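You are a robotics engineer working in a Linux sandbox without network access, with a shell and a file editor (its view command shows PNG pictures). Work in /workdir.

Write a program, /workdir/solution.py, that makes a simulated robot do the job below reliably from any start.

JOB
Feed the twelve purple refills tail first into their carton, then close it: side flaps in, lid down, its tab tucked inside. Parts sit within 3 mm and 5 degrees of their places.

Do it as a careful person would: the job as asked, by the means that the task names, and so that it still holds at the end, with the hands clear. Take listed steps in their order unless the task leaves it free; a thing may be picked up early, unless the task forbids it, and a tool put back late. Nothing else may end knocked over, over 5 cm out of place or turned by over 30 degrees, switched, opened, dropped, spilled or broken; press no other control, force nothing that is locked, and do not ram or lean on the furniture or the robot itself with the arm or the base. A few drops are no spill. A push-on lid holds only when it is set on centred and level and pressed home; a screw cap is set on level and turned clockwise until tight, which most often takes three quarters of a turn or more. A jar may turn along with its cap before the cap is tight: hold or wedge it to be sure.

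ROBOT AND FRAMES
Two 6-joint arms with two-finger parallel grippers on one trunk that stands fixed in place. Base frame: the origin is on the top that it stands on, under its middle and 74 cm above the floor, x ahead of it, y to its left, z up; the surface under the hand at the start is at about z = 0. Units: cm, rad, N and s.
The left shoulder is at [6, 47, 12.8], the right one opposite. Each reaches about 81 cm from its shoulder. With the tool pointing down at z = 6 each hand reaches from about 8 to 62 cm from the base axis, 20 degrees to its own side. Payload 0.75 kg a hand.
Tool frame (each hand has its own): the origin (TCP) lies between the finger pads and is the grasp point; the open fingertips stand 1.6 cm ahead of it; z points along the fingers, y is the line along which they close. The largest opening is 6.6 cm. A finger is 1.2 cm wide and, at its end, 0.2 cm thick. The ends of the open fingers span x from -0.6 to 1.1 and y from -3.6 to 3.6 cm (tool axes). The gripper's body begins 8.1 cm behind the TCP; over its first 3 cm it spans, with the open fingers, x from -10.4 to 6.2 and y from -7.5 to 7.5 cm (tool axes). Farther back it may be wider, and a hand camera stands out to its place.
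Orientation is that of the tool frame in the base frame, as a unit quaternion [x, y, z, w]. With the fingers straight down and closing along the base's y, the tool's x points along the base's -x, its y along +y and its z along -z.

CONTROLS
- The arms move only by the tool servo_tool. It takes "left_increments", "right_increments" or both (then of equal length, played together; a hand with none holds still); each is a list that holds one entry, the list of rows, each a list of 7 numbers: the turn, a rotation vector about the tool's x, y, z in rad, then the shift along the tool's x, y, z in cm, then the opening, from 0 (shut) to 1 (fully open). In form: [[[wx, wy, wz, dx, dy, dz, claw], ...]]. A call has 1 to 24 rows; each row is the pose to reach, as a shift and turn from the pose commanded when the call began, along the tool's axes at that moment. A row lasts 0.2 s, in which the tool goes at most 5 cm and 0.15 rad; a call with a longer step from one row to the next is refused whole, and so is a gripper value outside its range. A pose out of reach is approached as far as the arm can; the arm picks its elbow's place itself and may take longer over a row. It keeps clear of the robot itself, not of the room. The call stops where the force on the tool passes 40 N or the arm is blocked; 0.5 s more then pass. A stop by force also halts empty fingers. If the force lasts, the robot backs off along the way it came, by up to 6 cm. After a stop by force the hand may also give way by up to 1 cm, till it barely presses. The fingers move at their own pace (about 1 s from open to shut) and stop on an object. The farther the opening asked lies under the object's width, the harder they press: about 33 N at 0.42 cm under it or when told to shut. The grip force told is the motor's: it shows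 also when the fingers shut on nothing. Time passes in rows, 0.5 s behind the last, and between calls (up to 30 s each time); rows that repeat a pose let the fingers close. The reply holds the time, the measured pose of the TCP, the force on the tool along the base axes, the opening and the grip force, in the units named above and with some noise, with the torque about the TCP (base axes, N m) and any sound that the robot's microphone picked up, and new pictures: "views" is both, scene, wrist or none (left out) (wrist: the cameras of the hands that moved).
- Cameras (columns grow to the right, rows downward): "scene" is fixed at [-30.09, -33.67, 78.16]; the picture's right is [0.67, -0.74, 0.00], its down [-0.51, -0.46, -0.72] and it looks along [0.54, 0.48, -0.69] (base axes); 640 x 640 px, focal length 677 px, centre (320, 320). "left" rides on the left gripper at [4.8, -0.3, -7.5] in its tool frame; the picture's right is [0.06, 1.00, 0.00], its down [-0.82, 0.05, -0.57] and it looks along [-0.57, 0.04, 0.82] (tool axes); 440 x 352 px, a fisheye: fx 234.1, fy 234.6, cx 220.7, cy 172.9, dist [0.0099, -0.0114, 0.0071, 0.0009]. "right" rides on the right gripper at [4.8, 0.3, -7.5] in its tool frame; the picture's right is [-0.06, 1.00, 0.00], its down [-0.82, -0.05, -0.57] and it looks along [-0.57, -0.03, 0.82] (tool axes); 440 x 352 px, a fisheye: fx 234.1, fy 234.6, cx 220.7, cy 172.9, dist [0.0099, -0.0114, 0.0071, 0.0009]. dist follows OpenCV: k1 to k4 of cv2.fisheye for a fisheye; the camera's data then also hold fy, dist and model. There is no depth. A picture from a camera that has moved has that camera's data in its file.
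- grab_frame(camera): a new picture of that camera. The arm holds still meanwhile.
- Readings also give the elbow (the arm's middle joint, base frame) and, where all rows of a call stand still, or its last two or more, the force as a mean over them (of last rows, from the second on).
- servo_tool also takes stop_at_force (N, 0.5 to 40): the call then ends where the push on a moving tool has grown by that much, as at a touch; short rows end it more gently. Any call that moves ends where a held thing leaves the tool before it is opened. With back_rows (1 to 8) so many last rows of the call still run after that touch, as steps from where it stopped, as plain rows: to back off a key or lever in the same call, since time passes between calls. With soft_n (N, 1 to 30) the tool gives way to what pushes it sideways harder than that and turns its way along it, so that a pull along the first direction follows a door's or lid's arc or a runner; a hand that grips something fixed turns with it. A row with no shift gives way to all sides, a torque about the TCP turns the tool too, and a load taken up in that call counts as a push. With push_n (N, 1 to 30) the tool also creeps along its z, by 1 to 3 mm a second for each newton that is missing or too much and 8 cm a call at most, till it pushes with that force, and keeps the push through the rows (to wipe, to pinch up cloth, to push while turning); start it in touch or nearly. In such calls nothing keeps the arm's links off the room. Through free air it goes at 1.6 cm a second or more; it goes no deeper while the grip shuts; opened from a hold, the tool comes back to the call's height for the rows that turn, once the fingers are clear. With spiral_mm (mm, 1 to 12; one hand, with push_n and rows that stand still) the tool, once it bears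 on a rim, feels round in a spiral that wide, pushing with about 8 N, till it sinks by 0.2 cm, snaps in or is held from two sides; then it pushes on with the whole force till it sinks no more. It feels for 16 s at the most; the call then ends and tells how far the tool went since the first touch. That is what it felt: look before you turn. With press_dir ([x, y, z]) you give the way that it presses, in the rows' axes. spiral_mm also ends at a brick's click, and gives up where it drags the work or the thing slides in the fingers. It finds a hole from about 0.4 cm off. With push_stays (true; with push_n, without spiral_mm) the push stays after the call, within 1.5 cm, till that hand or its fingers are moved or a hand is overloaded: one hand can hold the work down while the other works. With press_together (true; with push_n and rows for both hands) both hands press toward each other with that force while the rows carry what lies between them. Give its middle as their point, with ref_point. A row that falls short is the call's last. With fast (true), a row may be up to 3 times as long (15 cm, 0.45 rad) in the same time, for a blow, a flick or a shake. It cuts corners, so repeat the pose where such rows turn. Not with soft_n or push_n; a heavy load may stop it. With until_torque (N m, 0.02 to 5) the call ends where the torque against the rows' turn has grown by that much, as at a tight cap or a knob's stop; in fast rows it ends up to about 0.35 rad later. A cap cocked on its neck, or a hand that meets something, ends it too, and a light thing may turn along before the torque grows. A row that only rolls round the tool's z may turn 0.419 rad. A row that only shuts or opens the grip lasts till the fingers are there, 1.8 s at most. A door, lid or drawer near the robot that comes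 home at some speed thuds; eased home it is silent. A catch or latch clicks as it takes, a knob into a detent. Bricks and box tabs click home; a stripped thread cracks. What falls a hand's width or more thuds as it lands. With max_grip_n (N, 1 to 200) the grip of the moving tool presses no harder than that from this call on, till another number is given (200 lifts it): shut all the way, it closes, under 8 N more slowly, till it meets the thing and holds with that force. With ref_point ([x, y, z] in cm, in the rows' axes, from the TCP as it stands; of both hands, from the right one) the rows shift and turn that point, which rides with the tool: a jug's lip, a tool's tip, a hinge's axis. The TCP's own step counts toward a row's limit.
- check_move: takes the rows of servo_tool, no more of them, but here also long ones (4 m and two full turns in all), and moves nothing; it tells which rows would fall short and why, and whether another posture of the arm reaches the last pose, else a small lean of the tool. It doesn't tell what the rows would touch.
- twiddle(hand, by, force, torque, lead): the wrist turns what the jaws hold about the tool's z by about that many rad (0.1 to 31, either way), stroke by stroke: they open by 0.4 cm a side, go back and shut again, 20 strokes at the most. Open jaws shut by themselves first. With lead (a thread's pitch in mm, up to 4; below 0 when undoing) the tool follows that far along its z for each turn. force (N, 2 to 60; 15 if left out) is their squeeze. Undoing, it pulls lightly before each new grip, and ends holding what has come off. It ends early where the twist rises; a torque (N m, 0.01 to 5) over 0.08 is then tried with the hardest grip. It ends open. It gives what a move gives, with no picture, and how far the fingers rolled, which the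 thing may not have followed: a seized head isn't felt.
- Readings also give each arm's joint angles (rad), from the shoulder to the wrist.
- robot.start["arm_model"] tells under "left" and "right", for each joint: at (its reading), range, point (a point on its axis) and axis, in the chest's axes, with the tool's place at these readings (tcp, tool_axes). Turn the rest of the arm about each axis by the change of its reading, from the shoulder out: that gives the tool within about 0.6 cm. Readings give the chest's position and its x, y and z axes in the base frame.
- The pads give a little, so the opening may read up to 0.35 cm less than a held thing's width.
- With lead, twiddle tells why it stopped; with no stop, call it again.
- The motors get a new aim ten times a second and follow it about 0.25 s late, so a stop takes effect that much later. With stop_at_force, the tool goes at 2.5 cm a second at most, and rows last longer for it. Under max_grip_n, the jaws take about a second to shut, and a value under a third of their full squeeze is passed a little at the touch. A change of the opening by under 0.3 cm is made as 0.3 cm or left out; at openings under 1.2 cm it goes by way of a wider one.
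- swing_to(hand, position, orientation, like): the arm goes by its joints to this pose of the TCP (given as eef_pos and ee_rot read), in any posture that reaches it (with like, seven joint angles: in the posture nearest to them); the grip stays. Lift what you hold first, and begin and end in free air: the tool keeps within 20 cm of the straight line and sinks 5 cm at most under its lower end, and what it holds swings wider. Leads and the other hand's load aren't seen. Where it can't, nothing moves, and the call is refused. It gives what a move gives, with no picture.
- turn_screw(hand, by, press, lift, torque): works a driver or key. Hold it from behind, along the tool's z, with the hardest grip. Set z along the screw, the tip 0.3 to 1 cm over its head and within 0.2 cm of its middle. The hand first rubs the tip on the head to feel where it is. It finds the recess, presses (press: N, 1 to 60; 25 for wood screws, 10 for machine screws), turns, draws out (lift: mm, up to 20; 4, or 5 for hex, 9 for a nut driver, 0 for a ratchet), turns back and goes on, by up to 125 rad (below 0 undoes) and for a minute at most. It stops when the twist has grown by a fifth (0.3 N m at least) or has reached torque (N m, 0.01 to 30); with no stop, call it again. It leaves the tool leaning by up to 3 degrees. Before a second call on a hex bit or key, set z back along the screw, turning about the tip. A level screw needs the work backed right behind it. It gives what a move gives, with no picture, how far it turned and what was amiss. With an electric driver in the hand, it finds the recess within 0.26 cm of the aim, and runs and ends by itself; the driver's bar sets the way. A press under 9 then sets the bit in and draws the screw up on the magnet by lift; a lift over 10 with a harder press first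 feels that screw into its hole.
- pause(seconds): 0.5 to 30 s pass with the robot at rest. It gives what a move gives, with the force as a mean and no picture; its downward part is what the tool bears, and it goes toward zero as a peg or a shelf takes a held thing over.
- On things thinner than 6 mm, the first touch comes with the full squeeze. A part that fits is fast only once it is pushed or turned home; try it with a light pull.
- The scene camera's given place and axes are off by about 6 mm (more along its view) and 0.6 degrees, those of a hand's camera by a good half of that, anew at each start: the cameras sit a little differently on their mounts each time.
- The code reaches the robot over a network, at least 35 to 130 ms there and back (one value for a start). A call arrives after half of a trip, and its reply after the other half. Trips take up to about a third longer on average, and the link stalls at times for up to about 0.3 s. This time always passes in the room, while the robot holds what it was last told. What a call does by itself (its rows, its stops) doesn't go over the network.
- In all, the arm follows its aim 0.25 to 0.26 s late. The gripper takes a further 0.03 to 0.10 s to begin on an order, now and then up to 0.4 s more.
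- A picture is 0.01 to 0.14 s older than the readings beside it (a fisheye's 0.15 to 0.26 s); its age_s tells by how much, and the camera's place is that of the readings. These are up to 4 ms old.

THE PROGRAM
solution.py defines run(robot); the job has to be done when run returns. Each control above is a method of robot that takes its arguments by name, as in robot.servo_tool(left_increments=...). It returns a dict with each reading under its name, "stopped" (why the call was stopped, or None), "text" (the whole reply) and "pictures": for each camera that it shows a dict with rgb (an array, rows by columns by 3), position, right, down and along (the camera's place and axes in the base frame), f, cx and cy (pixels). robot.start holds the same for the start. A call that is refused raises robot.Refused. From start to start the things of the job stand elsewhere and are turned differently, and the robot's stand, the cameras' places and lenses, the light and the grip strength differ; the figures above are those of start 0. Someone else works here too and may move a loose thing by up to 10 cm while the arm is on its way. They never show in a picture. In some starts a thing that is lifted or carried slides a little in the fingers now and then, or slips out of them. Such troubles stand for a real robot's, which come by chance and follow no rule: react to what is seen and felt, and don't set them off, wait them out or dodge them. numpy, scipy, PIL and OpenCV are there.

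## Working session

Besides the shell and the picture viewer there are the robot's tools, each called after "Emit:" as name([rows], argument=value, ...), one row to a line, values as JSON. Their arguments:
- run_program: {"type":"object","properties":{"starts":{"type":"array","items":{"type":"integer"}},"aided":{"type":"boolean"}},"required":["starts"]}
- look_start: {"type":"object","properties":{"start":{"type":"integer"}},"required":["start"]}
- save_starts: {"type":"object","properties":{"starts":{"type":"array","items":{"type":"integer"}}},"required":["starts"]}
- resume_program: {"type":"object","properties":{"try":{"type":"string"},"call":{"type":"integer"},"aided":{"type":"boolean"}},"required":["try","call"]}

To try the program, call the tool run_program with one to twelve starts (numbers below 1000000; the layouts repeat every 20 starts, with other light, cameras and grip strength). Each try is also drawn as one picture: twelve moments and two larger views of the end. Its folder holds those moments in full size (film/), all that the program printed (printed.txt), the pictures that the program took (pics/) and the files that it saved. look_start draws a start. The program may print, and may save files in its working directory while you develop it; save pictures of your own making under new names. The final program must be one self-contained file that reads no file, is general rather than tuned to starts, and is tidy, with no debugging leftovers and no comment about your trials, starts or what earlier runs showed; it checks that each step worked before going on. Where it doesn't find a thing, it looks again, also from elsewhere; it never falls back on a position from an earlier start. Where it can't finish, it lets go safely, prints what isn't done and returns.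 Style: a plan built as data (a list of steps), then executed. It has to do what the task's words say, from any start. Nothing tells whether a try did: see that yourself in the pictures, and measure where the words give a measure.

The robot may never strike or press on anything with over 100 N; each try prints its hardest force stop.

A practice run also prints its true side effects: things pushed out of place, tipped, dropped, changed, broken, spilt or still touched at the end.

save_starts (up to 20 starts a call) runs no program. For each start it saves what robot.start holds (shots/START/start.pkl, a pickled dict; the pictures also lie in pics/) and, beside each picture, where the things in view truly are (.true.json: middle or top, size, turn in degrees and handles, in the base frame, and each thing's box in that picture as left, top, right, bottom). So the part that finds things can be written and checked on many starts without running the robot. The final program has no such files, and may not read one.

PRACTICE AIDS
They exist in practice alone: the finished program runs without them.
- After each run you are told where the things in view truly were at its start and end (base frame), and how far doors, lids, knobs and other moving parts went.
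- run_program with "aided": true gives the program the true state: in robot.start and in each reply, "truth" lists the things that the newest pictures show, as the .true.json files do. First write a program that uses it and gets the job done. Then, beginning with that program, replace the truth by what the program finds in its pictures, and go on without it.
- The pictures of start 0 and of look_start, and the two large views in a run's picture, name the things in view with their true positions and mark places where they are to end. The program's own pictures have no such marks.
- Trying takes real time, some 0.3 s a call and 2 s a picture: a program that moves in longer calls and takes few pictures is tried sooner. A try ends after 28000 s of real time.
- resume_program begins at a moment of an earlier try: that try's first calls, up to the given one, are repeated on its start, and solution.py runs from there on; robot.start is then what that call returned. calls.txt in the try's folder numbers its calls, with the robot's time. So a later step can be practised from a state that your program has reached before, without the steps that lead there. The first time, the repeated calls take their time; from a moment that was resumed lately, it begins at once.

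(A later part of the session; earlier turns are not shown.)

```bash
cd /workdir; cat src/a_geo.py src/b_board.py
```

```text
"""Feeds twelve refills into their carton and closes it.

All poses are given in the frame of the work board: its origin is on the table under the carton,
x points to the lid's hinge, y along the racks, z up. Lengths are in cm.
"""
import copy
from collections import namedtuple
from contextlib import suppress

import cv2
import numpy as np
from scipy.linalg import block_diag
from scipy.ndimage import map_coordinates
from scipy.spatial.distance import cdist
from scipy.spatial.transform import Rotation

# ---------------------------------------------------------------- geometry


def unit(v):
    return np.asarray(v, float) / np.linalg.norm(v)


def turn(rotvec):
    return cv2.Rodrigues(np.asarray(rotvec, float))[0]


def turn_of(R):
    return Rotation.from_matrix(R).as_rotvec()


def axes(z, x):
    z = unit(z)
    x = unit(np.asarray(x, float) - z * np.dot(x, z))
    return np.stack([x, np.cross(z, x), z], 1)


class Camera:
    """A pinhole or fisheye camera at position p with axes R (right, down, along)."""

    def __init__(self, picture):
        self.rgb = picture["rgb"]
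        self.p = np.array(picture["position"], float)
        self.R = axes(picture["along"], picture["right"])
        self.f = np.array([picture["f"], picture.get("fy", picture["f"])], float)
        self.c = np.array([picture["cx"], picture["cy"]], float)
        self.k = np.array(picture["dist"], float) if picture.get("model") == "fisheye" else None

    def at(self, p, R):
        other = copy.copy(self)
        other.p, other.R = p, R
        return other

    def nudged(self, step):
        return self.at(self.p + step[:3], turn(step[3:]) @ self.R)

    def _bulge(self, angle):
        return np.polyval([*self.k[::-1], 1], angle * angle)

    def project(self, points):
        q = (np.asarray(points, float) - self.p) @ self.R
        if self.k is None:
            return q[..., :2] / q[..., 2:] * self.f + self.c
        r = np.linalg.norm(q[..., :2], axis=-1, keepdims=True) + 1e-12
        angle = np.arctan2(r, q[..., 2:])
        return q[..., :2] / r * angle * self._bulge(angle) * self.f + self.c

    def rays(self, pixels):
        m = (np.asarray(pixels, float) - self.c) / self.f
        if self.k is None:
            d = np.concatenate([m, np.ones_like(m[..., :1])], -1)
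        else:
            r = np.linalg.norm(m, axis=-1, keepdims=True) + 1e-12
            angle = r
            for _ in range(5):
                angle = r / self._bulge(angle)
            d = np.concatenate([m / r * np.sin(angle), np.cos(angle)], -1)
        return d @ self.R.T / np.linalg.norm(d, axis=-1, keepdims=True)

    def normals(self, points, tangents):
        """Pixels of points on edges, the edges' normals there, and their pixels per cm."""
        uv = self.project(points)
        t = (self.project(points + 0.02 * tangents) - uv) / 0.02
        scale = np.linalg.norm(t, axis=1) + 1e-9
        return uv, np.stack([-t[:, 1], t[:, 0]], 1) / scale[:, None], scale

    def slopes(self, points, normals):
        """How far points move along their normals in the picture as the camera is nudged."""
        uv = self.project(points)
        return np.stack([((self.nudged(e * 1e-4).project(points) - uv) * normals).sum(1) / 1e-4
                         for e in np.eye(6)], 1)


def sample(image, uv):
    return map_coordinates(image, [uv[..., 1], uv[..., 0]], order=1, mode="nearest")


def blurred(image, sigma=0.7):
    return cv2.GaussianBlur(image.astype(np.float32), (0, 0), sigma)


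def warmth(rgb):
    """Red less blue: high on wood, low on the mat."""
    image = blurred(rgb)
    return image[..., 0] - image[..., 2]


def steepest_rise(image, uv, normals, reach):
    """Offset along each normal of the steepest rise of the image, and its height."""
    s = np.arange(-reach - 1, reach + 1.01, 0.5)
    profile = sample(image, uv[:, None] + s[None, :, None] * normals[:, None])
    rise, s = profile[:, 4:] - profile[:, :-4], s[2:-2]
    j = np.clip((rise * (1 - 0.3 * (s / reach) ** 2)).argmax(1), 1, len(s) - 2)
    a, b, c = (rise[np.arange(len(j)), j + i] for i in (-1, 0, 1))
    return s[j] + 0.5 * np.clip(0.5 * (a - c) / np.minimum(a - 2 * b + c, -1e-6), -1, 1), b


def robust_step(slopes, offsets, scale, stiffness, strain):
    """The step that explains the offsets, outliers aside, against a prior already off by strain."""
    step = np.zeros(slopes.shape[1])
    for _ in range(8):
        w = 1 / (1 + ((offsets - slopes @ step) / scale) ** 2)
        step = np.linalg.solve(slopes.T @ (slopes * w[:, None]) + stiffness,
                               slopes.T @ (w * offsets) - stiffness @ strain)
    return step, offsets - slopes @ step


# ---------------------------------------------------------------- the work board

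RIM, HALF_X = 20.1, 2.27                   # the carton's mouth
LID, TAB = 4.1, 1.3                        # lengths from the creases
LENGTH = 18.0                              # of a refill
RACK, SLOT_FOOT = 6.02, 1.3                # a rack's top, and the floor of its slots
SLOTS = [(x, side * y) for y in (22.5, 18.0, 13.5) for x in (-4.0, 4.0) for side in (1, -1)]

# The mat, the carton's holder and the four racks, as pairs of opposite corners.
BLOCKS = np.array([((-8.37, -26.86, 0.829), (8.37, 26.86, 0.83)),
                   ((-3.83, -4.22, 0.83), (3.83, 4.22, 6.97))]
                  + [((x - 1.62, y - 7.21, 0.83), (x + 1.62, y + 7.21, RACK))
                     for x in (-4, 4) for y in (-18, 18)])
CARTON = [((-2.5, -2.85, 6), (2.5, 2.85, 20.2)), ((-2.1, -3.7, 20), (2.3, 3.7, 22)),
          ((2, -2.8, 20), (3.4, 2.8, 22.5)), ((3, -2.8, 21.5), (5.3, 2.8, 25))]
EDGE_NOISE = 1.5                           # px, allowing for errors that neighbours share
EDGE_BIAS = 0.48                           # px by which wood bleeds into the mat


def block_edges(step):
    """Points along all edges of the blocks, their directions and their blocks' numbers."""
    rows = []
    for i, (low, high) in enumerate(BLOCKS):
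        for a in range(3):
            u, v = (a + 1) % 3, (a + 2) % 3
            n = max(1, int((high[a] - low[a]) / step))
            for pu in (low[u], high[u]):
                for pv in (low[v], high[v]):
                    part = np.zeros((n, 7))
                    part[:, a] = low[a] + (high[a] - low[a]) * (np.arange(n) + 0.5) / n
                    part[:, u], part[:, v], part[:, 3 + a], part[:, 6] = pu, pv, 1, i
                    rows.append(part)
    rows = np.concatenate(rows)
    return rows[:, :3], rows[:, 3:6], rows[:, 6].astype(int)


EDGES = block_edges(0.6)


def first_hit(origin, rays, boxes):
    """The number of the box that each ray meets first (-1: none), and the distance."""
    d = np.where(abs(rays) < 1e-9, 1e-9, rays)[:, None, :]
    a, b = (boxes[None, :, 0] - origin) / d, (boxes[None, :, 1] - origin) / d
    near, far = np.minimum(a, b).max(-1), np.maximum(a, b).min(-1)
    t = np.where((near < far) & (near > 0), near, 1e3)
    return np.where(t.min(1) < 1e3, t.argmin(1), -1), t.min(1)


def solids(slots):
    """The blocks and all that stands on them and may hide them."""
    refills = [((x - 0.3, y - 1.45, 6), (x + 0.3, y + 1.45, 19.4)) for x, y in slots]
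    return np.concatenate([BLOCKS, np.array(CARTON + refills, float)])


def outline(camera, slots, free):
    """Edge points at which wood borders on the mat in this view, with normals toward the wood."""
    points, tangents, block = EDGES
    low, high = BLOCKS[block, 0], BLOCKS[block, 1]
    facing = ((points <= low + 1e-6) & (camera.p < low)) | ((points >= high - 1e-6) & (camera.p > high))
    uv, n, scale = camera.normals(points, tangents)
    keep = np.where(block == 0, points[:, 2] >= high[:, 2] - 1e-6, facing.sum(1) == 1)
    keep &= ((points - camera.p) @ camera.R[:, 2] > 1) & (scale > 0.6)
    keep &= ((uv > 4) & (uv < np.array(free.shape[::-1]) - 5)).all(1) & (sample(free, uv) > 0.5)
    points, uv, n, block, facing = points[keep], uv[keep], n[keep], block[keep], facing[keep]
    ahead, behind = (first_hit(camera.p, camera.rays(uv + s * n), solids(slots))[0] for s in (2.5, -2.5))
    keep = (ahead == 0) != (behind == 0)
    keep &= np.where(ahead == 0, behind, ahead) == np.where(block == 0, -1, block)
    n = n * np.where(ahead == 0, -1, 1)[:, None]
    inward = camera.rays(uv + 2 * n)
    beside = camera.p + inward * first_hit(camera.p, inward, BLOCKS)[1][:, None]
    keep &= (block == 0) | ((abs(beside - points) * facing).sum(1) < 0.01)
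    return points[keep], uv[keep], n[keep]


def contrast(image, free, uv, normals, gap):
    """Mean rise of the image across many candidate outlines at once."""
    def pick(source, q):
        return source[np.clip(q[..., 1] + 0.5, 0, source.shape[0] - 1).astype(int),
                      np.clip(q[..., 0] + 0.5, 0, source.shape[1] - 1).astype(int)]
    rise = pick(image, uv + gap * normals) - pick(image, uv - gap * normals)
    limit = 0.5 * np.ptp(np.percentile(image, [10, 90]))
    return (np.clip(rise, -limit, limit) * pick(free, uv)).mean(-1)


def aim(camera, slots, free, span):
    """Turns the camera, by up to span degrees about each axis, onto the board's outline."""
    points, uv, n = (a[::2] for a in outline(camera, slots, np.ones_like(free)))
    if len(points) < 20:
        return camera
    steps = np.radians(np.arange(-span, span + 0.01, 1.0))
    grid = np.array([(a, b, c) for a in steps for b in steps for c in steps[::2]])
    flow = np.stack([(camera.nudged(np.r_[0, 0, 0, camera.R @ e * 0.02]).project(points) - uv) / 0.02
                     for e in np.eye(3)], -1)
    score = contrast(blurred(warmth(camera.rgb), 1.5), free, uv + np.einsum("nij,gj->gni", flow, grid), n, 3)
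    return camera.nudged(np.r_[0, 0, 0, camera.R @ grid[score.argmax()]])


def fit_board(camera, slots, free, prior, stiffness):
    """The camera laid onto the outline, the share of it that matches, and how firmly it holds."""
    image = warmth(camera.rgb)
    for reach in (8, 5, 3, 2, 2, 2):
        points, uv, n = outline(camera, slots, free)
        if len(points) < 40:
            return camera, 0.0, None
        offset, rise = steepest_rise(image, uv, n, reach)
        good = rise > max(2.0, 0.25 * np.percentile(rise, 75))
        strain = np.r_[camera.p - prior.p, turn_of(camera.R @ prior.R.T)]
        slopes = camera.slopes(points[good], n[good])
        step, rest = robust_step(slopes, offset[good] - EDGE_BIAS, max(0.5, reach / 4), stiffness, strain)
        camera = camera.nudged(step)
    slopes = slopes[abs(rest) < 0.7]
    return camera, len(slopes) / len(points), slopes.T @ slopes


def find_board(camera, slots, known=None):
    """The scene camera placed in the board's frame, or None. Known is where it was placed last."""
    free = np.ones(camera.rgb.shape[:2], np.float32)
    image = blurred(warmth(camera.rgb), 2.5)
    middle = np.array([24.0, 0, 0])
    shifts = np.array([(x, y, 0) for x in np.arange(-16, 16.1) for y in np.arange(-20, 20.1)])
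    guesses = []
    for yaw in np.radians(np.arange(-30, 31, 3)):
        R = turn([0, 0, yaw])
        view = camera.at(R.T @ (camera.p - middle), R.T @ camera.R)
        points, _, n = (a[::2] for a in outline(view, slots, free))
        if len(points) > 20:
            score = contrast(image, free, view.project(points + (shifts @ R)[:, None]), n, 4)
            guesses.append((score.max(), view.at(view.p - shifts[score.argmax()] @ R, view.R)))
    views = [view for _, view in sorted(guesses, key=lambda guess: -guess[0])[:3]]
    if known is not None:
        views.append(camera.at(known.p, known.R))
    fits = [fit_board(view, slots, free, view, np.diag([0.1] * 3 + [30.0] * 3)) for view in views]
    view, match, _ = max(fits, key=lambda fit: fit[1], default=(None, 0, None))
    return view if match > 0.45 else None


def board_frame(camera, view):
    """The board's origin and axes in the base frame, from one camera placed in both frames."""
    R = camera.R @ view.R.T
    origin = camera.p - R @ view.p
    ray = unit(origin - camera.p)
    return origin - ray * origin[2] / ray[2], turn([0, 0, turn_of(R)[2]])


def colours(camera, points):
    """The picture's colours at a grid of points."""
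    uv = camera.project(points).astype(np.float32)
    return cv2.remap(blurred(camera.rgb, 0.6), uv[..., 0], uv[..., 1], cv2.INTER_LINEAR)


def swing_of(view, head, up):
    """The turn about x by which a refill hangs out of line, from its stripes; None where none shows."""
    angles = np.radians(np.arange(-15, 15.01, 0.25))
    down, across = np.meshgrid(np.arange(5, 17, 0.15), np.arange(-2.2, 2.21, 0.1), indexing="ij")
    stripes = []
    for angle in angles:
        u = turn([angle, 0, 0]) @ up
        face = np.log(colours(view, head - down[..., None] * u + across[..., None] * np.cross(u, [1, 0, 0])) + 8)
        stripes.append(abs(np.median(np.diff(face, axis=1), axis=0)).sum() / 3)
    return angles[np.argmax(stripes)] if max(stripes) > 1.4 else None


def at_rim(x, y):
    return np.stack(np.broadcast_arrays(x, y, RIM), -1)


def patch(camera, xs, ys):
    """The colour of a rectangle at the height of the rim, relative to that of the mat."""
    here, mat = (np.median(colours(camera, at_rim(np.linspace(*x, 8)[:, None], np.linspace(*y, 8))), axis=(0, 1))
                 for x, y in ((xs, ys), ((-0.5, 0.5), (4.8, 5.5))))
    return (here + 1) / (mat + 1)


def lid_angle(camera):
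    """How far the lid stands open, in degrees. Seen from above, a raised lid widens from its hinge."""
    if patch(camera, (-1, 1.5), (-2, 1)).mean() < 1.7:
        return 90.0
    x = np.arange(-1.5, 2.1, 0.06)
    start, slope = (a.reshape(-1, 1) for a in np.meshgrid(np.arange(1.3, 3.2, 0.02), np.arange(-0.1, 0.6, 0.005)))
    y = start + slope * (HALF_X - x)
    width = widening = 0
    for side in (1, -1):
        inner, outer = (np.sqrt(colours(camera, at_rim(x, side * (y + gap)))) for gap in (-0.06, 0.06))
        best = np.linalg.norm((outer - inner).mean(1), axis=-1).argmax()
        width, widening = width + start[best, 0], widening + slope[best, 0]
    return np.degrees(np.arctan2(widening * (camera.p[2] - RIM), width + widening * (HALF_X - camera.p[0])))


def flap_shows(camera, side):
    """Whether, seen from above, plain card lies beside the mouth where the bluish mat should show."""
    red, _, blue = patch(camera, (0.6, 1.4), (3.25 * side, 3.5 * side))
    return red > 1.14 * blue
```

```bash
cd /workdir; cat src/c_arm.py
```

```text
# ---------------------------------------------------------------- the arms

OPENING = 6.6
# A finger's outline as its hand's camera sees it, wide open, in the tool frame.
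FINGER = np.array([[1.852, 5.299, -3.171], [0.858, 3.332, 1.637], [-0.105, 3.286, 1.532], [-2.067, 3.772, -4.5]])
TIP = np.array([-0.1, 0, 1.55])            # the lowest corner of the shut fingers
POSTURE = [0.8, -0.4, 0, 2.0, 0.5, 0.9, 2.3]
DEAD_BAND = np.array([4, 8, 5.5, 3.5, 3.5, 3.5]) * 1e-3   # rad that a joint trails its aim by friction
SAG = 1.0                  # by which a hand hangs under its aim


class Trouble(Exception):
    """A step could not be done."""


class Dropped(Trouble):
    """The refill has left the fingers."""


def fit_fingers(given, brightness):
    """A hand camera laid onto the outline of its open fingers, and the share of the worse one that matches."""
    points, tangents = [], []
    for side in (1, -1):
        corners = FINGER * [1, side, 1]
        for i, (first, last, count) in enumerate([(0.05, 0.92, 14), (0.25, 0.75, 5), (0.04, 0.95, 24)]):
            edge = corners[i + 1] - corners[i]
            points += [corners[i] + t * edge for t in np.linspace(first, last, count)]
            tangents += [side * unit(edge)] * count
    points, tangents = np.array(points), np.array(tangents)
    stiffness = np.diag(1 / np.array([0.9, 0.9, 1.2, 0.0105, 0.0105, 0.0105]) ** 2)
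    strain = np.zeros(6)
    for reach in (20, 12, 6, 3, 2):
        camera = given.nudged(strain)
        uv, n, _ = camera.normals(points, tangents)
        offset, rise = steepest_rise(np.sqrt(brightness), uv, n, reach)
        good = rise > 0.3 * np.median(rise)
        step, rest = robust_step(camera.slopes(points[good], n[good]), offset[good],
                                 max(0.5, reach / 5), stiffness, strain)
        strain = strain + step
    good[good] = abs(rest) < 0.7
    return given.nudged(strain), good.reshape(2, -1).mean(1).min()


def past_fingers(mount, width):
    """1 where a hand's camera sees past its own fingers, else 0."""
    height, breadth = mount.rgb.shape[:2]
    free = np.ones((height, breadth), np.uint8)
    for side, far in ((1, breadth + 50), (-1, -50)):
        a, b, c, d = (FINGER - [0, (OPENING - width) / 2, 0]) * [1, side, 1]
        uv = mount.project([a, (a + b) / 2, b, c, d, d + 0.45 * (d - c)])
        corners = np.vstack([[far, uv[0, 1] - 12], uv[0] - [0, 10], uv[1:],
                             [uv[-1, 0], height + 50], [far, height + 50]])
        cv2.fillPoly(free, [np.round(corners).astype(np.int32)], 0)
    return cv2.erode(free, np.ones((9, 9), np.uint8)).astype(np.float32)


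class Offsets:
    """How far a hand truly is from its readings (a shift and a turn, base frame).

    This is a smooth function of the hand's pose, learnt from all its pictures as a Gaussian
    process. The board may drift meanwhile; its age counts how far it may have done so.
    """

    SPREAD = np.diag(np.array([1.2, 1.2, 1.2, 0.05, 0.05, 0.05]) ** 2)
    DRIFT = np.diag(np.array([0.01, 0.01, 0, 0, 0, 0.0002]) ** 2)

    def __init__(self):
        self.seen, self.firmness, self.pull = np.zeros((0, 13)), [], []
        self.weights, self.gain = np.zeros(0), np.zeros((0, 0))

    @staticmethod
    def key(p, R, age):
        return np.r_[p / 40, R.ravel() / 1.8, age][None]

    def kernel(self, a, b):
        d = cdist(a[:, :12], b[:, :12])
        smooth = 1 + np.exp(-d * d / 2) + 0.003 * np.exp(-3 * d)
        return np.kron(smooth, self.SPREAD) + np.kron(np.minimum.outer(a[:, 12], b[:, 12]), self.DRIFT)

    def mean(self, key):
        return self.kernel(key, self.seen) @ self.weights

    def doubt(self, key):
        k = self.kernel(key, self.seen)
        return self.kernel(key, key) - k @ self.gain @ k.T

    def learn(self, key, offset, firmness):
        """Takes in the offset that a picture gave when weighed against what was known."""
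        self.pull.append(firmness @ offset + np.linalg.solve(self.doubt(key), offset - self.mean(key)))
        self.firmness.append(firmness)
        self.seen = np.vstack([self.seen, key])
        firm = block_diag(*self.firmness)
        inverse = np.linalg.inv(np.eye(len(firm)) + firm @ self.kernel(self.seen, self.seen))
        self.weights, self.gain = inverse @ np.concatenate(self.pull), inverse @ firm


class Arm:
    """One arm, steered in the board's frame. Its camera tells how far the readings are off."""

    def __init__(self, cell, name):
        self.cell, self.name = cell, name
        self.side = 1 if name == "left" else -1
        start = cell.robot.start
        self.model = {key: np.array(value) for key, value in start["arm_model"][name].items()}
        camera, (p, R) = Camera(start["pictures"][name]), self.reading()
        self.given = self.mount = camera.at(R.T @ (camera.p - p), R.T @ camera.R)
        self.brightest = blurred(camera.rgb).mean(2)
        self.offsets = Offsets()
        self.aim, self.slack, self.opening = self.reading(), np.zeros(6), OPENING
        self.meant = None          # where the last move led, had nothing held the tool back
        self.load = None

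    def reading(self):
        state = self.cell.state
        return (np.array(state[self.name + "_eef_pos"], float),
                Rotation.from_quat(state[self.name + "_ee_rot"]).as_matrix())

    def width(self):
        return self.cell.state[self.name + "_grip_width"]

    def joints(self):
        return np.array(self.cell.state[self.name + "_joint angles"], float)

    def pose(self):
        """Where the tool truly is on the board."""
        p, R = self.reading()
        offset = self.offsets.mean(Offsets.key(p, R, self.cell.age))
        return self.cell.axes.T @ (p + offset[:3] - self.cell.origin), self.cell.axes.T @ turn(offset[3:]) @ R

    def as_read(self, p, R):
        """What the readings are where the tool truly is at this pose on the board."""
        true = read = self.cell.origin + self.cell.axes @ p, self.cell.axes @ R
        for _ in range(3):
            offset = self.offsets.mean(Offsets.key(*read, self.cell.age))
            read = true[0] - offset[:3], turn(-offset[3:]) @ true[1]
        return read

    def tilted(self, tilt, roll=0.0):
        """Fingers closing along x, leaning by tilt toward this arm, their ends swung to +x by roll."""
        s, c = np.sin(np.radians(tilt)), np.cos(np.radians(tilt))
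        return turn([0, -np.radians(roll), 0]) @ axes([0, -self.side * s, -c], [0, -self.side * c, s])

    def jacobian(self, joints):
        model, R, t, lines = self.model, np.eye(3), np.zeros(3), []
        for axis, point, angle in zip(model["axis"], model["point"], joints - model["at"]):
            lines.append((R @ axis, R @ point + t))
            step = turn(axis * angle)
            t, R = t + R @ (point - step @ point), R @ step
        tcp = R @ model["tcp"] + t
        return np.array([np.r_[np.cross(a, tcp - o), a] for a, o in lines if a.any()]).T

    def aims(self, start, way, speed, least=1):
        """Aims that lead the tool from start (as read) along the way, each joint's friction allowed for."""
        joints = self.joints()
        driven = self.model["axis"].any(1)
        p, R = start
        lead, lead_turn, slack = self.aim[0] - p, self.aim[1] @ R.T, self.slack
        for goal, goal_R in (self.as_read(*pose) for pose in way):
            step = np.r_[goal - p, turn_of(goal_R @ R.T)]
            count = max(least, int(max(np.linalg.norm(step[:3]) / speed, np.linalg.norm(step[3:]) / 0.1)) + 1)
            for _ in range(count):
                p, R = p + step[:3] / count, turn(step[3:] / count) @ R
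                J = self.jacobian(joints)
                change = np.linalg.lstsq(J, step / count, rcond=1e-4)[0]
                joints[driven] += change
                slack = np.where(abs(change) * count > 0.001, DEAD_BAND * np.sign(change), slack)
                extra = J @ (slack - self.slack)
                yield p + lead + extra[:3], turn(extra[3:]) @ lead_turn @ R, slack

    def play(self, aims, openings=None, **options):
        """Sends the aims, with an opening in cm for each; False where card sliding off a finger cut that short."""
        steps = list(zip(aims, openings or [self.opening] * len(aims)))
        for i in range(0, len(steps), 24):
            p0, R0 = self.aim
            part = steps[i:i + 24]
            rows = [np.r_[turn_of(R0.T @ R), R0.T @ (p - p0), opening / OPENING].tolist() for (p, R, _), opening in part]
            stopped = self.cell.call("servo_tool", **{self.name + "_increments": [rows]}, **options)["stopped"]
            (p, R, self.slack), self.opening = part[-1]
            self.aim = self.reading() if stopped else (p, R)
            if stopped:
                self.meant = self.pose()
                if "held thing" not in stopped:
                    raise Trouble(stopped)
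                if self.load is not None:
                    raise Dropped("the refill has slipped out")
                arm = self.cell.arms["left" if "left hand" in stopped else "right"]
                arm.aim = p, R = arm.reading()
                arm.play([(p + [0, 0, SAG], R, arm.slack)] * 2)
                return False
        return True

    def move(self, *way, speed=2.5, opening=None, **options):
        """Goes through the poses (position, axes) at speed cm a row."""
        if opening is not None:
            self.opening = opening
        aims = list(self.aims(self.reading(), way, speed))
        self.meant = way[-1]
        if not self.play(aims + aims[-1:], **options):
            self.move(way[-1], speed=speed)

    def glide(self, pose, opening=0.0, pressing=False, **options):
        """Goes slowly to the pose, the opening in step. A pressing tool does not make up for its lag."""
        aims = list(self.aims(self.as_read(*self.meant) if pressing else self.reading(), [pose], 1.0, 6))
        openings = np.linspace(self.opening, opening, len(aims) + 1)[1:].tolist()
        self.meant = pose
        if not self.play(aims + aims[-1:], openings + [opening], **options):
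            self.move(pose, speed=0.5)

    def miss(self, pose):
        """How far the tool is from the pose, in cm, a turn counted at 15 cm from it."""
        p, R = self.pose()
        return max(np.linalg.norm(p - pose[0]), 15 * np.linalg.norm(turn_of(pose[1] @ R.T)))

    def settle(self, pose, within=0.12, tries=3):
        for _ in range(tries):
            if self.miss(pose) < within:
                break
            self.move(pose, speed=1.5)
        self.meant = pose

    def creep(self, point, goal):
        """Edges a point of the tool frame to an x and y by shoulder and elbow, which slip least."""
        for _ in range(16):
            p, R = self.pose()
            gap = goal - (p + R @ point)[:2]
            if abs(gap).max() < 0.07:
                break
            J = self.jacobian(self.joints())[:, [0, 2]]
            motion = self.cell.axes.T @ (J[:3] + np.cross(J[3:].T, self.reading()[1] @ point).T)
            change = np.linalg.solve(motion[:2], gap)
            change = np.where(abs(change) > 0.001, np.clip(change, -0.003, 0.003), 0)
            slack = self.slack.copy()
            slack[[0, 2]] = np.where(change, DEAD_BAND[[0, 2]] * np.sign(change), slack[[0, 2]])
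            step = J @ (change + 0.3 * (slack - self.slack)[[0, 2]])
            self.play([(self.aim[0] + step[:3], turn(step[3:]) @ self.aim[1], slack)] * 2)

    def grip(self, opening, rows=4, **options):
        self.opening = opening
        self.play([(*self.aim, self.slack)] * rows, **options)

    def swing(self, pose):
        p, R = self.as_read(*pose)
        self.cell.call("swing_to", hand=self.name, position=p.tolist(), like=POSTURE,
                       orientation=Rotation.from_matrix(R).as_quat().tolist())
        self.cell.call("pause", seconds=1)
        self.aim, self.slack = (p, R), np.zeros(6)

    def calibrate(self):
        """Finds how the camera sits on the hand. Only the fingers stay dark in all pictures."""
        self.brightest = np.maximum(self.brightest, blurred(self.camera().rgb).mean(2))
        self.mount, match = fit_fingers(self.given, self.brightest)
        if match < 0.7:
            raise Trouble(f"the {self.name} hand's camera does not make out its fingers")

    def camera(self):
        """A new picture, placed on the board by the readings."""
        p, R = self.pose()
        return Camera(self.cell.picture(self.name)).at(p + R @ self.mount.p, R @ self.mount.R)

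    def locate(self):
        """Corrects the readings by a picture of the board; returns the camera, or None."""
        cell, guess = self.cell, self.camera()
        p, R = self.reading()
        key, free = Offsets.key(p, R, cell.age), past_fingers(self.mount, self.width())
        to_nudge = np.kron(np.eye(2), cell.axes.T)
        to_nudge[:3, 3:] = cell.axes.T @ np.cross(np.eye(3), R @ self.mount.p).T
        doubt = to_nudge @ self.offsets.doubt(key) @ to_nudge.T
        span = min(9, int(np.degrees(3 * np.sqrt(doubt.diagonal()[3:].max()))))
        start = aim(guess, cell.slots, free, span) if span > 1 else guess
        camera, match, firmness = fit_board(start, cell.slots, free, guess, EDGE_NOISE ** 2 * np.linalg.inv(doubt))
        if match < 0.6:
            return None
        true_R = cell.axes @ camera.R @ self.mount.R.T
        offset = np.r_[cell.origin + cell.axes @ camera.p - true_R @ self.mount.p - p, turn_of(true_R @ R.T)]
        self.offsets.learn(key, offset, to_nudge.T @ firmness @ to_nudge / EDGE_NOISE ** 2)
        cell.age += 1
        return camera

    def look(self):
        """Like locate, for places where the hand must not go on unless it has seen the board."""
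        camera = self.locate() or self.locate()
        if camera is None:
            raise Trouble(f"the {self.name} hand's camera does not find the board")
        return camera


class Cell:
    """The robot, its newest readings and what is known of the board."""

    def __init__(self, robot):
        self.robot, self.state = robot, dict(robot.start)
        self.origin, self.axes, self.view = np.zeros(3), np.eye(3), None
        self.slots, self.age = list(SLOTS), 0
        self.arms = {name: Arm(self, name) for name in ("left", "right")}

    def call(self, control, **arguments):
        reply = getattr(self.robot, control)(**arguments)
        self.state.update(reply)
        return reply

    def picture(self, camera):
        return self.call("grab_frame", camera=camera)["pictures"][camera]

    def survey(self):
        """A new scene picture placed in the board's frame, which follows the board where that has moved."""
        camera, known = Camera(self.picture("scene")), self.view
        view = find_board(camera, self.slots, known)
        if view is None:
            return known and camera.at(known.p, known.R)
        ends = np.array([[0, 22, 6], [0, -22, 6]])
        moved = known is not None and abs(view.project(ends) - known.project(ends)).max() > 2.5
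        if known is None or moved:
            self.view, (self.origin, self.axes) = view, board_frame(camera, view)
        if moved:
            self.age += 2500
            raise Trouble("the board has moved")
        return view
```

```bash
cd /workdir; cat src/d_job.py
```

```text
# ---------------------------------------------------------------- getting ready

STEEP, FLAT = 40, 68       # degrees by which the fingers lean from straight down


def steep(arm, x, y, z):
    """A pose with y counted toward the arm's own side."""
    return np.array([x, y * arm.side, z], float), arm.tilted(STEEP)


def park(arm):
    arm.move(steep(arm, 0, 25, 29), opening=OPENING)


def find_work(cell, attempt):
    if cell.survey() is None:
        for arm in cell.arms.values():
            arm.move((np.array([30 - 6 * attempt, arm.side * (26 + 6 * attempt), 36]), arm.pose()[1]))
        raise Trouble("the board is not in view")


def take_posture(cell, attempt):
    """Brings each hand over its own racks, in the posture in which it works."""
    for arm in cell.arms.values():
        p, R = arm.pose()
        arm.move((np.array([8, arm.side * max(22, abs(p[1])), 33]), R))
    for arm in cell.arms.values():
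        view = steep(arm, 0, 20 - 3 * attempt, 30 + attempt)
        arm.swing(view)
        arm.calibrate()
        arm.locate()
        arm.settle(view, 0.3)
        arm.look()
    for arm in cell.arms.values():
        park(arm)


def learn_offsets(cell, attempt, hand):
    """Looks at the board from where the hand will let a refill go, and from where it will hold one up."""
    arm = cell.arms[hand]
    arm.move(steep(arm, 0, 10, 29), steep(arm, -1, -1, 27))
    arm.look()
    arm.move(steep(arm, -1, -1, 38.5))
    arm.look()
    park(arm)


# ---------------------------------------------------------------- the refills

GRASP = 18.0               # the height at which a refill is taken from its rack
CARRY = 22.8               # the height at which a refill's tail travels
LEAN = 2.1                 # degrees by which a refill is set down leaning toward the hinge


class Load:
    """A refill that hangs by its head in an arm's fingers: its tail and its axis in the tool frame."""

    def __init__(self, arm, slot):
        self.arm, self.slot = arm, slot
        p, R = arm.pose()
        self.tail = R.T @ (np.array([*slot, SLOT_FOOT]) - p) * [1, 0, 1]
        self.up = unit(R[2] * [1, 0, 1])

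    def where(self):
        p, R = self.arm.pose()
        return p + R @ self.tail, R @ self.up

    def pose(self, tail, lean=0.0):
        R = turn([0, np.radians(lean), 0]) @ axes([0, 0, 1], [0, 1, 0]) @ axes(self.up, self.arm.tilted(STEEP)[1]).T
        return np.asarray(tail, float) - R @ self.tail, R

    def bring(self, goal, within, tries, speed, lean=0.0):
        for _ in range(tries):
            tail, up = self.where()
            if (abs(tail - goal) < within).all() and abs(up[:2] - [np.radians(lean), 0]).max() < 0.011:
                break
            self.arm.move(self.pose(goal, lean), speed=speed)

    def inspect(self, view):
        """Checks in a scene picture that the refill is there and hangs as it was taken."""
        tail, up = self.where()
        angle = swing_of(view, tail + LENGTH * up, up)
        if angle is None and self.arm.width() < 0.08:
            raise Dropped("the fingers hold no refill")
        if angle is not None and abs(angle) > np.radians(3.5):
            swung = turn(self.arm.pose()[1][0] * [0, angle, 0])
            self.tail, self.up = swung @ self.tail, swung @ self.up
            raise Trouble("the refill has swung in the fingers")


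def pick(arm):
    """Draws the outermost refill on the arm's side out of its rack."""
    slot = next((slot for slot in arm.cell.slots if slot[1] * arm.side > 0), None)
    if slot is None:
        raise Trouble("no refill is left in the racks on this side")
    x, y = slot[0], abs(slot[1])
    over, head = steep(arm, x, y + 0.6, 22.3), steep(arm, x, y + 0.6, GRASP)
    arm.move(steep(arm, x, y, 26), over, opening=2.6)
    arm.cell.survey()
    arm.look()
    arm.settle(over, 0.3, 1)
    arm.move(head, speed=1.2)
    arm.settle(head, 0.15, 2)
    arm.look()
    arm.grip(0, 5)
    arm.load = Load(arm, slot)
    arm.cell.slots.remove(slot)
    p, R = arm.pose()
    arm.move((p + [0, 0, 6], R), speed=1.2)


def enter(load, x, y):
    """Carries the refill over the flap, and dips its tail into the mouth at x and y."""
    arm = load.arm
    here = load.where()[0]
    arm.move(load.pose([*here[:2], CARRY]))
    arm.move(load.pose([x, np.clip(here[1], -7, 7), CARRY]), load.pose([x, y, CARRY]))
    arm.move(load.pose([x, y, RIM + 1.4]), speed=1)
    view = arm.cell.survey()
    arm.look()
    load.inspect(view)
    load.bring([x, y, RIM + 0.8], [0.15, 0.2, 0.6], 6, 1)
    arm.move(load.pose([x, y, RIM - 1.8]), speed=0.5)
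    if load.where()[0][2] > RIM - 1.1:
        arm.move(load.pose(load.where()[0] - [0, 0, 0.8]), speed=0.5)
    if load.where()[0][2] > RIM - 1.0:
        raise Trouble("the refill's tail has caught at the mouth")


def lower(load, x, y, height):
    """Slides the refill down in front of the others, and sets its tail over x and y."""
    arm = load.arm
    mouth, low, out = load.where()[0][0], max(x - 0.4, -2.1), np.sign(y)
    middle = mouth + (low - mouth) * (0.5 if low < mouth else 0.3)
    arm.move(load.pose([mouth, 0.9 * out, 17]), load.pose([middle, 1.05 * out, 14], 0.5),
             load.pose([low, 1.1 * out, 8], 1.3), load.pose([low, 1.1 * out, height + 0.9], LEAN), speed=0.8)
    arm.locate()
    load.bring([max(x - 0.25, -2.1), 1.1 * out, height], [0.25, 0.2, 0.3], 3, 0.4, LEAN)
    if load.where()[0][2] > height + 1:
        raise Trouble("the refill does not slide down")
    arm.creep(load.tail, [x, y])


def let_go(arm, tight):
    """Opens a little and draws off. A refill that a tight place holds up is taken again and pushed down."""
    arm.load = None
    arm.grip(0.8)
    p, R = arm.pose()
    if tight:
        arm.grip(0)
        arm.move((p - [0, 0, 0.9], R), speed=0.5)
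        arm.grip(0.8)
    arm.move((p + [0, 0, 2.5], R), speed=1)
    arm.move(steep(arm, 0.3, 0, 26), opening=5.3)
    arm.locate()
    arm.move(steep(arm, 0, 12, 27))


def feed(cell, attempt, hand, mouth, place, height):
    """One refill from its rack to its place, which is in the row across from the hand."""
    arm = cell.arms[hand]
    for other in cell.arms.values():
        if other is not arm and abs(other.pose()[0][1]) < 22:
            park(other)
    try:
        if arm.load is None:
            pick(arm)
        enter(arm.load, max(mouth - 0.3 * attempt, -1.8), -0.6 * arm.side)
    except Dropped:
        cell.slots.insert(0, arm.load.slot)
        arm.load = None
        raise
    with suppress(Dropped):        # from here on, it can only fall into the carton
        lower(arm.load, place, -1.22 * arm.side, height)
    let_go(arm, tight=place < -1.9)


# ---------------------------------------------------------------- the closure

PINCH = 4.45               # the opening that stands the tab upright under the lid


def fingertip(arm, R, x, y, height, opening):
    """The pose that has the front finger's lowest corner at x and y, and that high over the rim."""
    across = R[:, 1] * np.sign(R[0, 1])
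    return np.array([x, y * arm.side, RIM + height]) + across * opening / 2 - R @ TIP, R


def flat(arm, x, y, height, opening=0.0, twist=10):
    """Fingers that come from the side, twisted so that the back one is the higher."""
    return fingertip(arm, arm.tilted(FLAT) @ turn([0, 0, np.radians(twist) * arm.side]), x, y, height, opening)


def astride(arm, x, height, opening, roll):
    """Fingers astride the lid, rolled so that the back one reaches down to the carton's wall."""
    return fingertip(arm, arm.tilted(STEEP, -roll), x, 0, height, opening)


def stand_by(arm):
    arm.move((np.array([0, 14 * arm.side, 27]), arm.tilted(FLAT)), opening=OPENING)


def view_from_above(arm):
    arm.move(steep(arm, 0, -1, 27), opening=OPENING)
    return arm.look()


def fold_flap(cell, attempt, hand, x, opening, twist):
    """Sweeps the flap on the hand's side inward with the front finger, which stays on it."""
    arm = cell.arms[hand]
    stand_by(arm)
    cell.survey()
    arm.look()
    arm.move(flat(arm, -3, 6, 2, OPENING, twist))
    arm.locate()
    outside, under, bent, down = (flat(arm, x, y, height, opening, twist)
                                  for y, height in ((5.2, 0.55), (3.6, 0.6), (2.3, 1.3), (1.4, 0.55)))
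    arm.move(outside, opening=opening)
    arm.locate()
    arm.settle(outside)
    arm.move(under, bent, speed=0.5)
    arm.move(down, speed=0.5)
    arm.locate()
    arm.settle(down)
    if np.linalg.norm(arm.pose()[0] - down[0]) > 0.7:
        raise Trouble("the finger has not got onto the flap")


def meet_lid(arm):
    """Comes from behind the half-shut lid and leans on it."""
    arm.move(flat(arm, 1.9, 4, 3.4), opening=0)
    arm.move(flat(arm, 1.7, 1.2, 3.3))
    arm.settle(flat(arm, 1.7, 1.2, 3.3))
    arm.glide(flat(arm, 0.1, 1.2, 2.3), pressing=True)


def lid_under(arm):
    """The angle, in degrees, of a lid that leans against the arm's fingertips."""
    p, R = arm.pose()
    x, _, z = p + R @ TIP
    return np.degrees(np.arctan2(z - RIM - 0.33, 2.65 - x))


def press_lid(arm, depth):
    """Presses until the lid lies flat, and takes the hand away."""
    for extra in (0, 0.5, 1):
        arm.glide(flat(arm, -1.2, 1.2, depth - extra), pressing=True)
        if lid_under(arm) < 1.8:
            break
    arm.glide(flat(arm, -1.2, 1.2, 3), pressing=True)
    stand_by(arm)


def lower_lid(cell, attempt):
    """The left hand's back finger draws the lid over the flaps; the right hand then presses it flat."""
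    left, right = cell.arms.values()
    for x, opening, twist in ((-0.6, 4.0, 20), (-0.7, 3.0, 24), (-0.9, 2.1, 24)):
        left.glide(flat(left, x, 1.4, 0.55, opening, twist), opening)
    right.move(flat(right, -0.9, 2.8, 0.9), speed=0.5)
    right.move(flat(right, -0.9, 5, 1.5), speed=1)
    meet_lid(right)
    left.move(flat(left, -0.9, 3, 0.8, 2.8, 24), opening=2.8, speed=0.5)
    left.move(flat(left, -1.2, 5.5, 1.2, 2.8, 24), speed=1)
    right.glide(flat(right, -0.7, 1.2, 1.4), pressing=True)
    press_lid(right, 0.1)
    left.move(steep(left, 0, 7, 27))
    camera = view_from_above(left)
    if lid_angle(camera) > 62 or flap_shows(camera, 1) or flap_shows(camera, -1):
        raise Trouble("the lid does not lie over both flaps")


def hold_lid(arm, height):
    """Holds the lid ajar under the fingertips."""
    arm.move(flat(arm, -3, 6, 3.4, OPENING), opening=OPENING)
    arm.locate()
    meet_lid(arm)
    arm.glide(flat(arm, -0.8, 1.2, height), pressing=True)
    arm.locate()
    arm.settle(flat(arm, -0.8, 1.2, height))


def pinch_tab(arm, holder, overlap):
    """Squeezes gently from the tab's edge to the back wall, while the holder lets the crease rise.

    The front finger reaches down past a straight tab's edge by overlap, so that its pad takes it.
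    """
    above = astride(arm, -3.65, 3.8, OPENING, 15)
    arm.move((above[0] + [0, 4 * arm.side, 0.6], above[1]))
    arm.locate()
    arm.move(above)
    arm.locate()
    arm.settle(above)
    lid = np.radians(lid_under(holder))
    height = np.clip(LID * np.sin(lid) + TAB * np.sin(lid - 0.21) - overlap, 0.5, 1.3)
    beside = astride(arm, -3.55, height, OPENING, 15)
    arm.move(beside, speed=0.8)
    arm.locate()
    arm.settle(beside)
    arm.glide(astride(arm, -2.85, height - 0.15, 5.4, 15), 5.4, pressing=True, max_grip_n=5)
    arm.glide(astride(arm, -2.3, 0.6, PINCH, 13), PINCH, pressing=True)
    for _ in range(4):
        if arm.width() > PINCH + 0.3 and lid_under(holder) < 28:
            p, R = holder.pose()
            holder.move((p + [0, 0, 0.3], R), speed=0.3)
            arm.grip(PINCH, 6)
    if arm.width() > PINCH + 0.3:
        raise Trouble("the tab does not fold")
    arm.glide(astride(arm, -2.1, 0.35, PINCH, 11), PINCH, max_grip_n=1.5)


def sink_tab(arm, pincher):
    """Lowers the lid until the pinched tab has entered behind the front wall; the pinch then lets go."""
    if lid_under(arm) > 31:
        raise Trouble("the lid stands too high to be pressed")
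    arm.glide(flat(arm, -1.0, 1.2, 0.3))
    if lid_under(arm) > 14:
        pincher.grip(PINCH + 0.32)
        arm.glide(flat(arm, -1.0, 1.2, 0), pressing=True)
    if lid_under(arm) > 16:
        raise Trouble("the lid does not go down")
    pincher.glide(astride(pincher, -2.5, 1.5, 5.4, 12), 5.4, pressing=True)
    pincher.move(steep(pincher, 0, 4, 26), opening=OPENING, max_grip_n=200)


def tuck_tab(cell, attempt):
    """The right hand holds the lid ajar, the left pinches the tab under, and the right presses both home."""
    left, right = cell.arms.values()
    height, overlap = (1.4, 0.5) if attempt % 4 == 0 else (1.5, 0.9)     # a tab that was bent before hangs lower
    tucked = attempt > 0 and lid_angle(view_from_above(left)) < 10
    left.move(steep(left, 0, 12, 28), opening=OPENING)
    cell.survey()
    hold_lid(right, height)
    if not tucked:
        pinch_tab(left, right, overlap)
        sink_tab(right, left)
    press_lid(right, -0.3)
    cell.call("pause", seconds=2)
    if lid_angle(view_from_above(left)) > 4:
        raise Trouble("the lid does not stay down, so its tab is not home")


def clear_hands(cell, attempt):
    for arm in cell.arms.values():
        park(arm)


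# ---------------------------------------------------------------- the plan

Step = namedtuple("Step", "words action arguments tries")

# The carton fills from the hinge forward, the two rows taking turns to go first.
# Each refill: the hand, the x at which it enters, the x of its tail, and the height it is let go at.
REFILLS = [(("left", "right", "right", "left")[n % 4], min(-0.2, 0.22 - 0.17 * n),
            min(1.0, 1.15 - 0.59 * (n // 2) - 0.2 * (n % 2)), 5.6 if n < 4 else 5.1) for n in range(12)]

PLAN = [
    Step("find the board", find_work, (), 4),
    Step("bring the hands over the racks", take_posture, (), 3),
    Step("sight the carton with the left hand", learn_offsets, ("left",), 3),
    Step("sight the carton with the right hand", learn_offsets, ("right",), 3),
    *(Step(f"feed refill {n + 1}", feed, refill, 5) for n, refill in enumerate(REFILLS)),
    Step("fold in the right flap", fold_flap, ("right", -0.9, 0.0, 10), 3),
    Step("fold in the left flap", fold_flap, ("left", -0.6, OPENING, 16), 3),
    Step("bring the lid down", lower_lid, (), 1),
    Step("tuck in the tab", tuck_tab, (), 8),
    Step("clear the hands", clear_hands, (), 2),
]


def withdraw(arm):
    """Lifts the hand straight up, clear of the work; an empty hand first loosens its fingers."""
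    p, R = arm.pose()
    if arm.load is None:
        arm.grip(min(OPENING, arm.width() + 1), max_grip_n=200)
        lifted = p + [0, 0, max(0.0, 27 - p[2])]
        arm.move((lifted, R), (lifted + [0, 5 * arm.side * (abs(p[1]) < 10), 0], R), speed=1)
    else:
        arm.move((p + [0, 0, max(0.0, CARRY - arm.load.where()[0][2])], R), speed=1)


def put_back(arm):
    """Stands the refill in hand in its rack again. The fingers open only once its tail is in the slot."""
    load = arm.load
    here, (x, y) = load.where()[0], load.slot
    arm.move(*(load.pose([*spot, CARRY]) for spot in ((-1, here[1]), (-1, 7 * arm.side), (x, y))))
    for dx, dy in ((0, 0), (0, 0.3), (0, -0.3), (0.2, 0), (-0.2, 0), (0, 0.6), (0, -0.6)):
        arm.move(load.pose([x + dx, y + dy, RACK + 3]), speed=1.2)
        arm.locate()
        load.bring([x + dx, y + dy, RACK + 0.7], [0.1, 0.12, 0.4], 6, 0.6)
        arm.move(load.pose([x + dx, y + dy, RACK - 1.5]), speed=0.4)
        if load.where()[0][2] < RACK - 0.8:
            arm.move(load.pose([x, y, SLOT_FOOT + 0.5]), speed=0.5)
            arm.load = None
            break
    withdraw(arm)


def carry_out(cell, step):
    """Tries a step until it has worked; False where it never does."""
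    for attempt in range(step.tries):
        try:
            step.action(cell, attempt, *step.arguments)
            return True
        except (Trouble, cell.robot.Refused) as trouble:
            print(f"{step.words}: {trouble}")
        for arm in reversed(cell.arms.values()):
            if arm.name in step.arguments or not step.arguments:
                with suppress(Trouble, cell.robot.Refused):
                    withdraw(arm)
    return False


def run(robot):
    cell = Cell(robot)
    for number, step in enumerate(PLAN):
        if not carry_out(cell, step):
            for arm in cell.arms.values():
                with suppress(Trouble, robot.Refused):
                    withdraw(arm)
                    if arm.load is not None:
                        put_back(arm)
            print("Not done:", "; ".join(left.words for left in PLAN[number:]))
            return
    print("Done: twelve refills are in the carton, and it is closed.")
```

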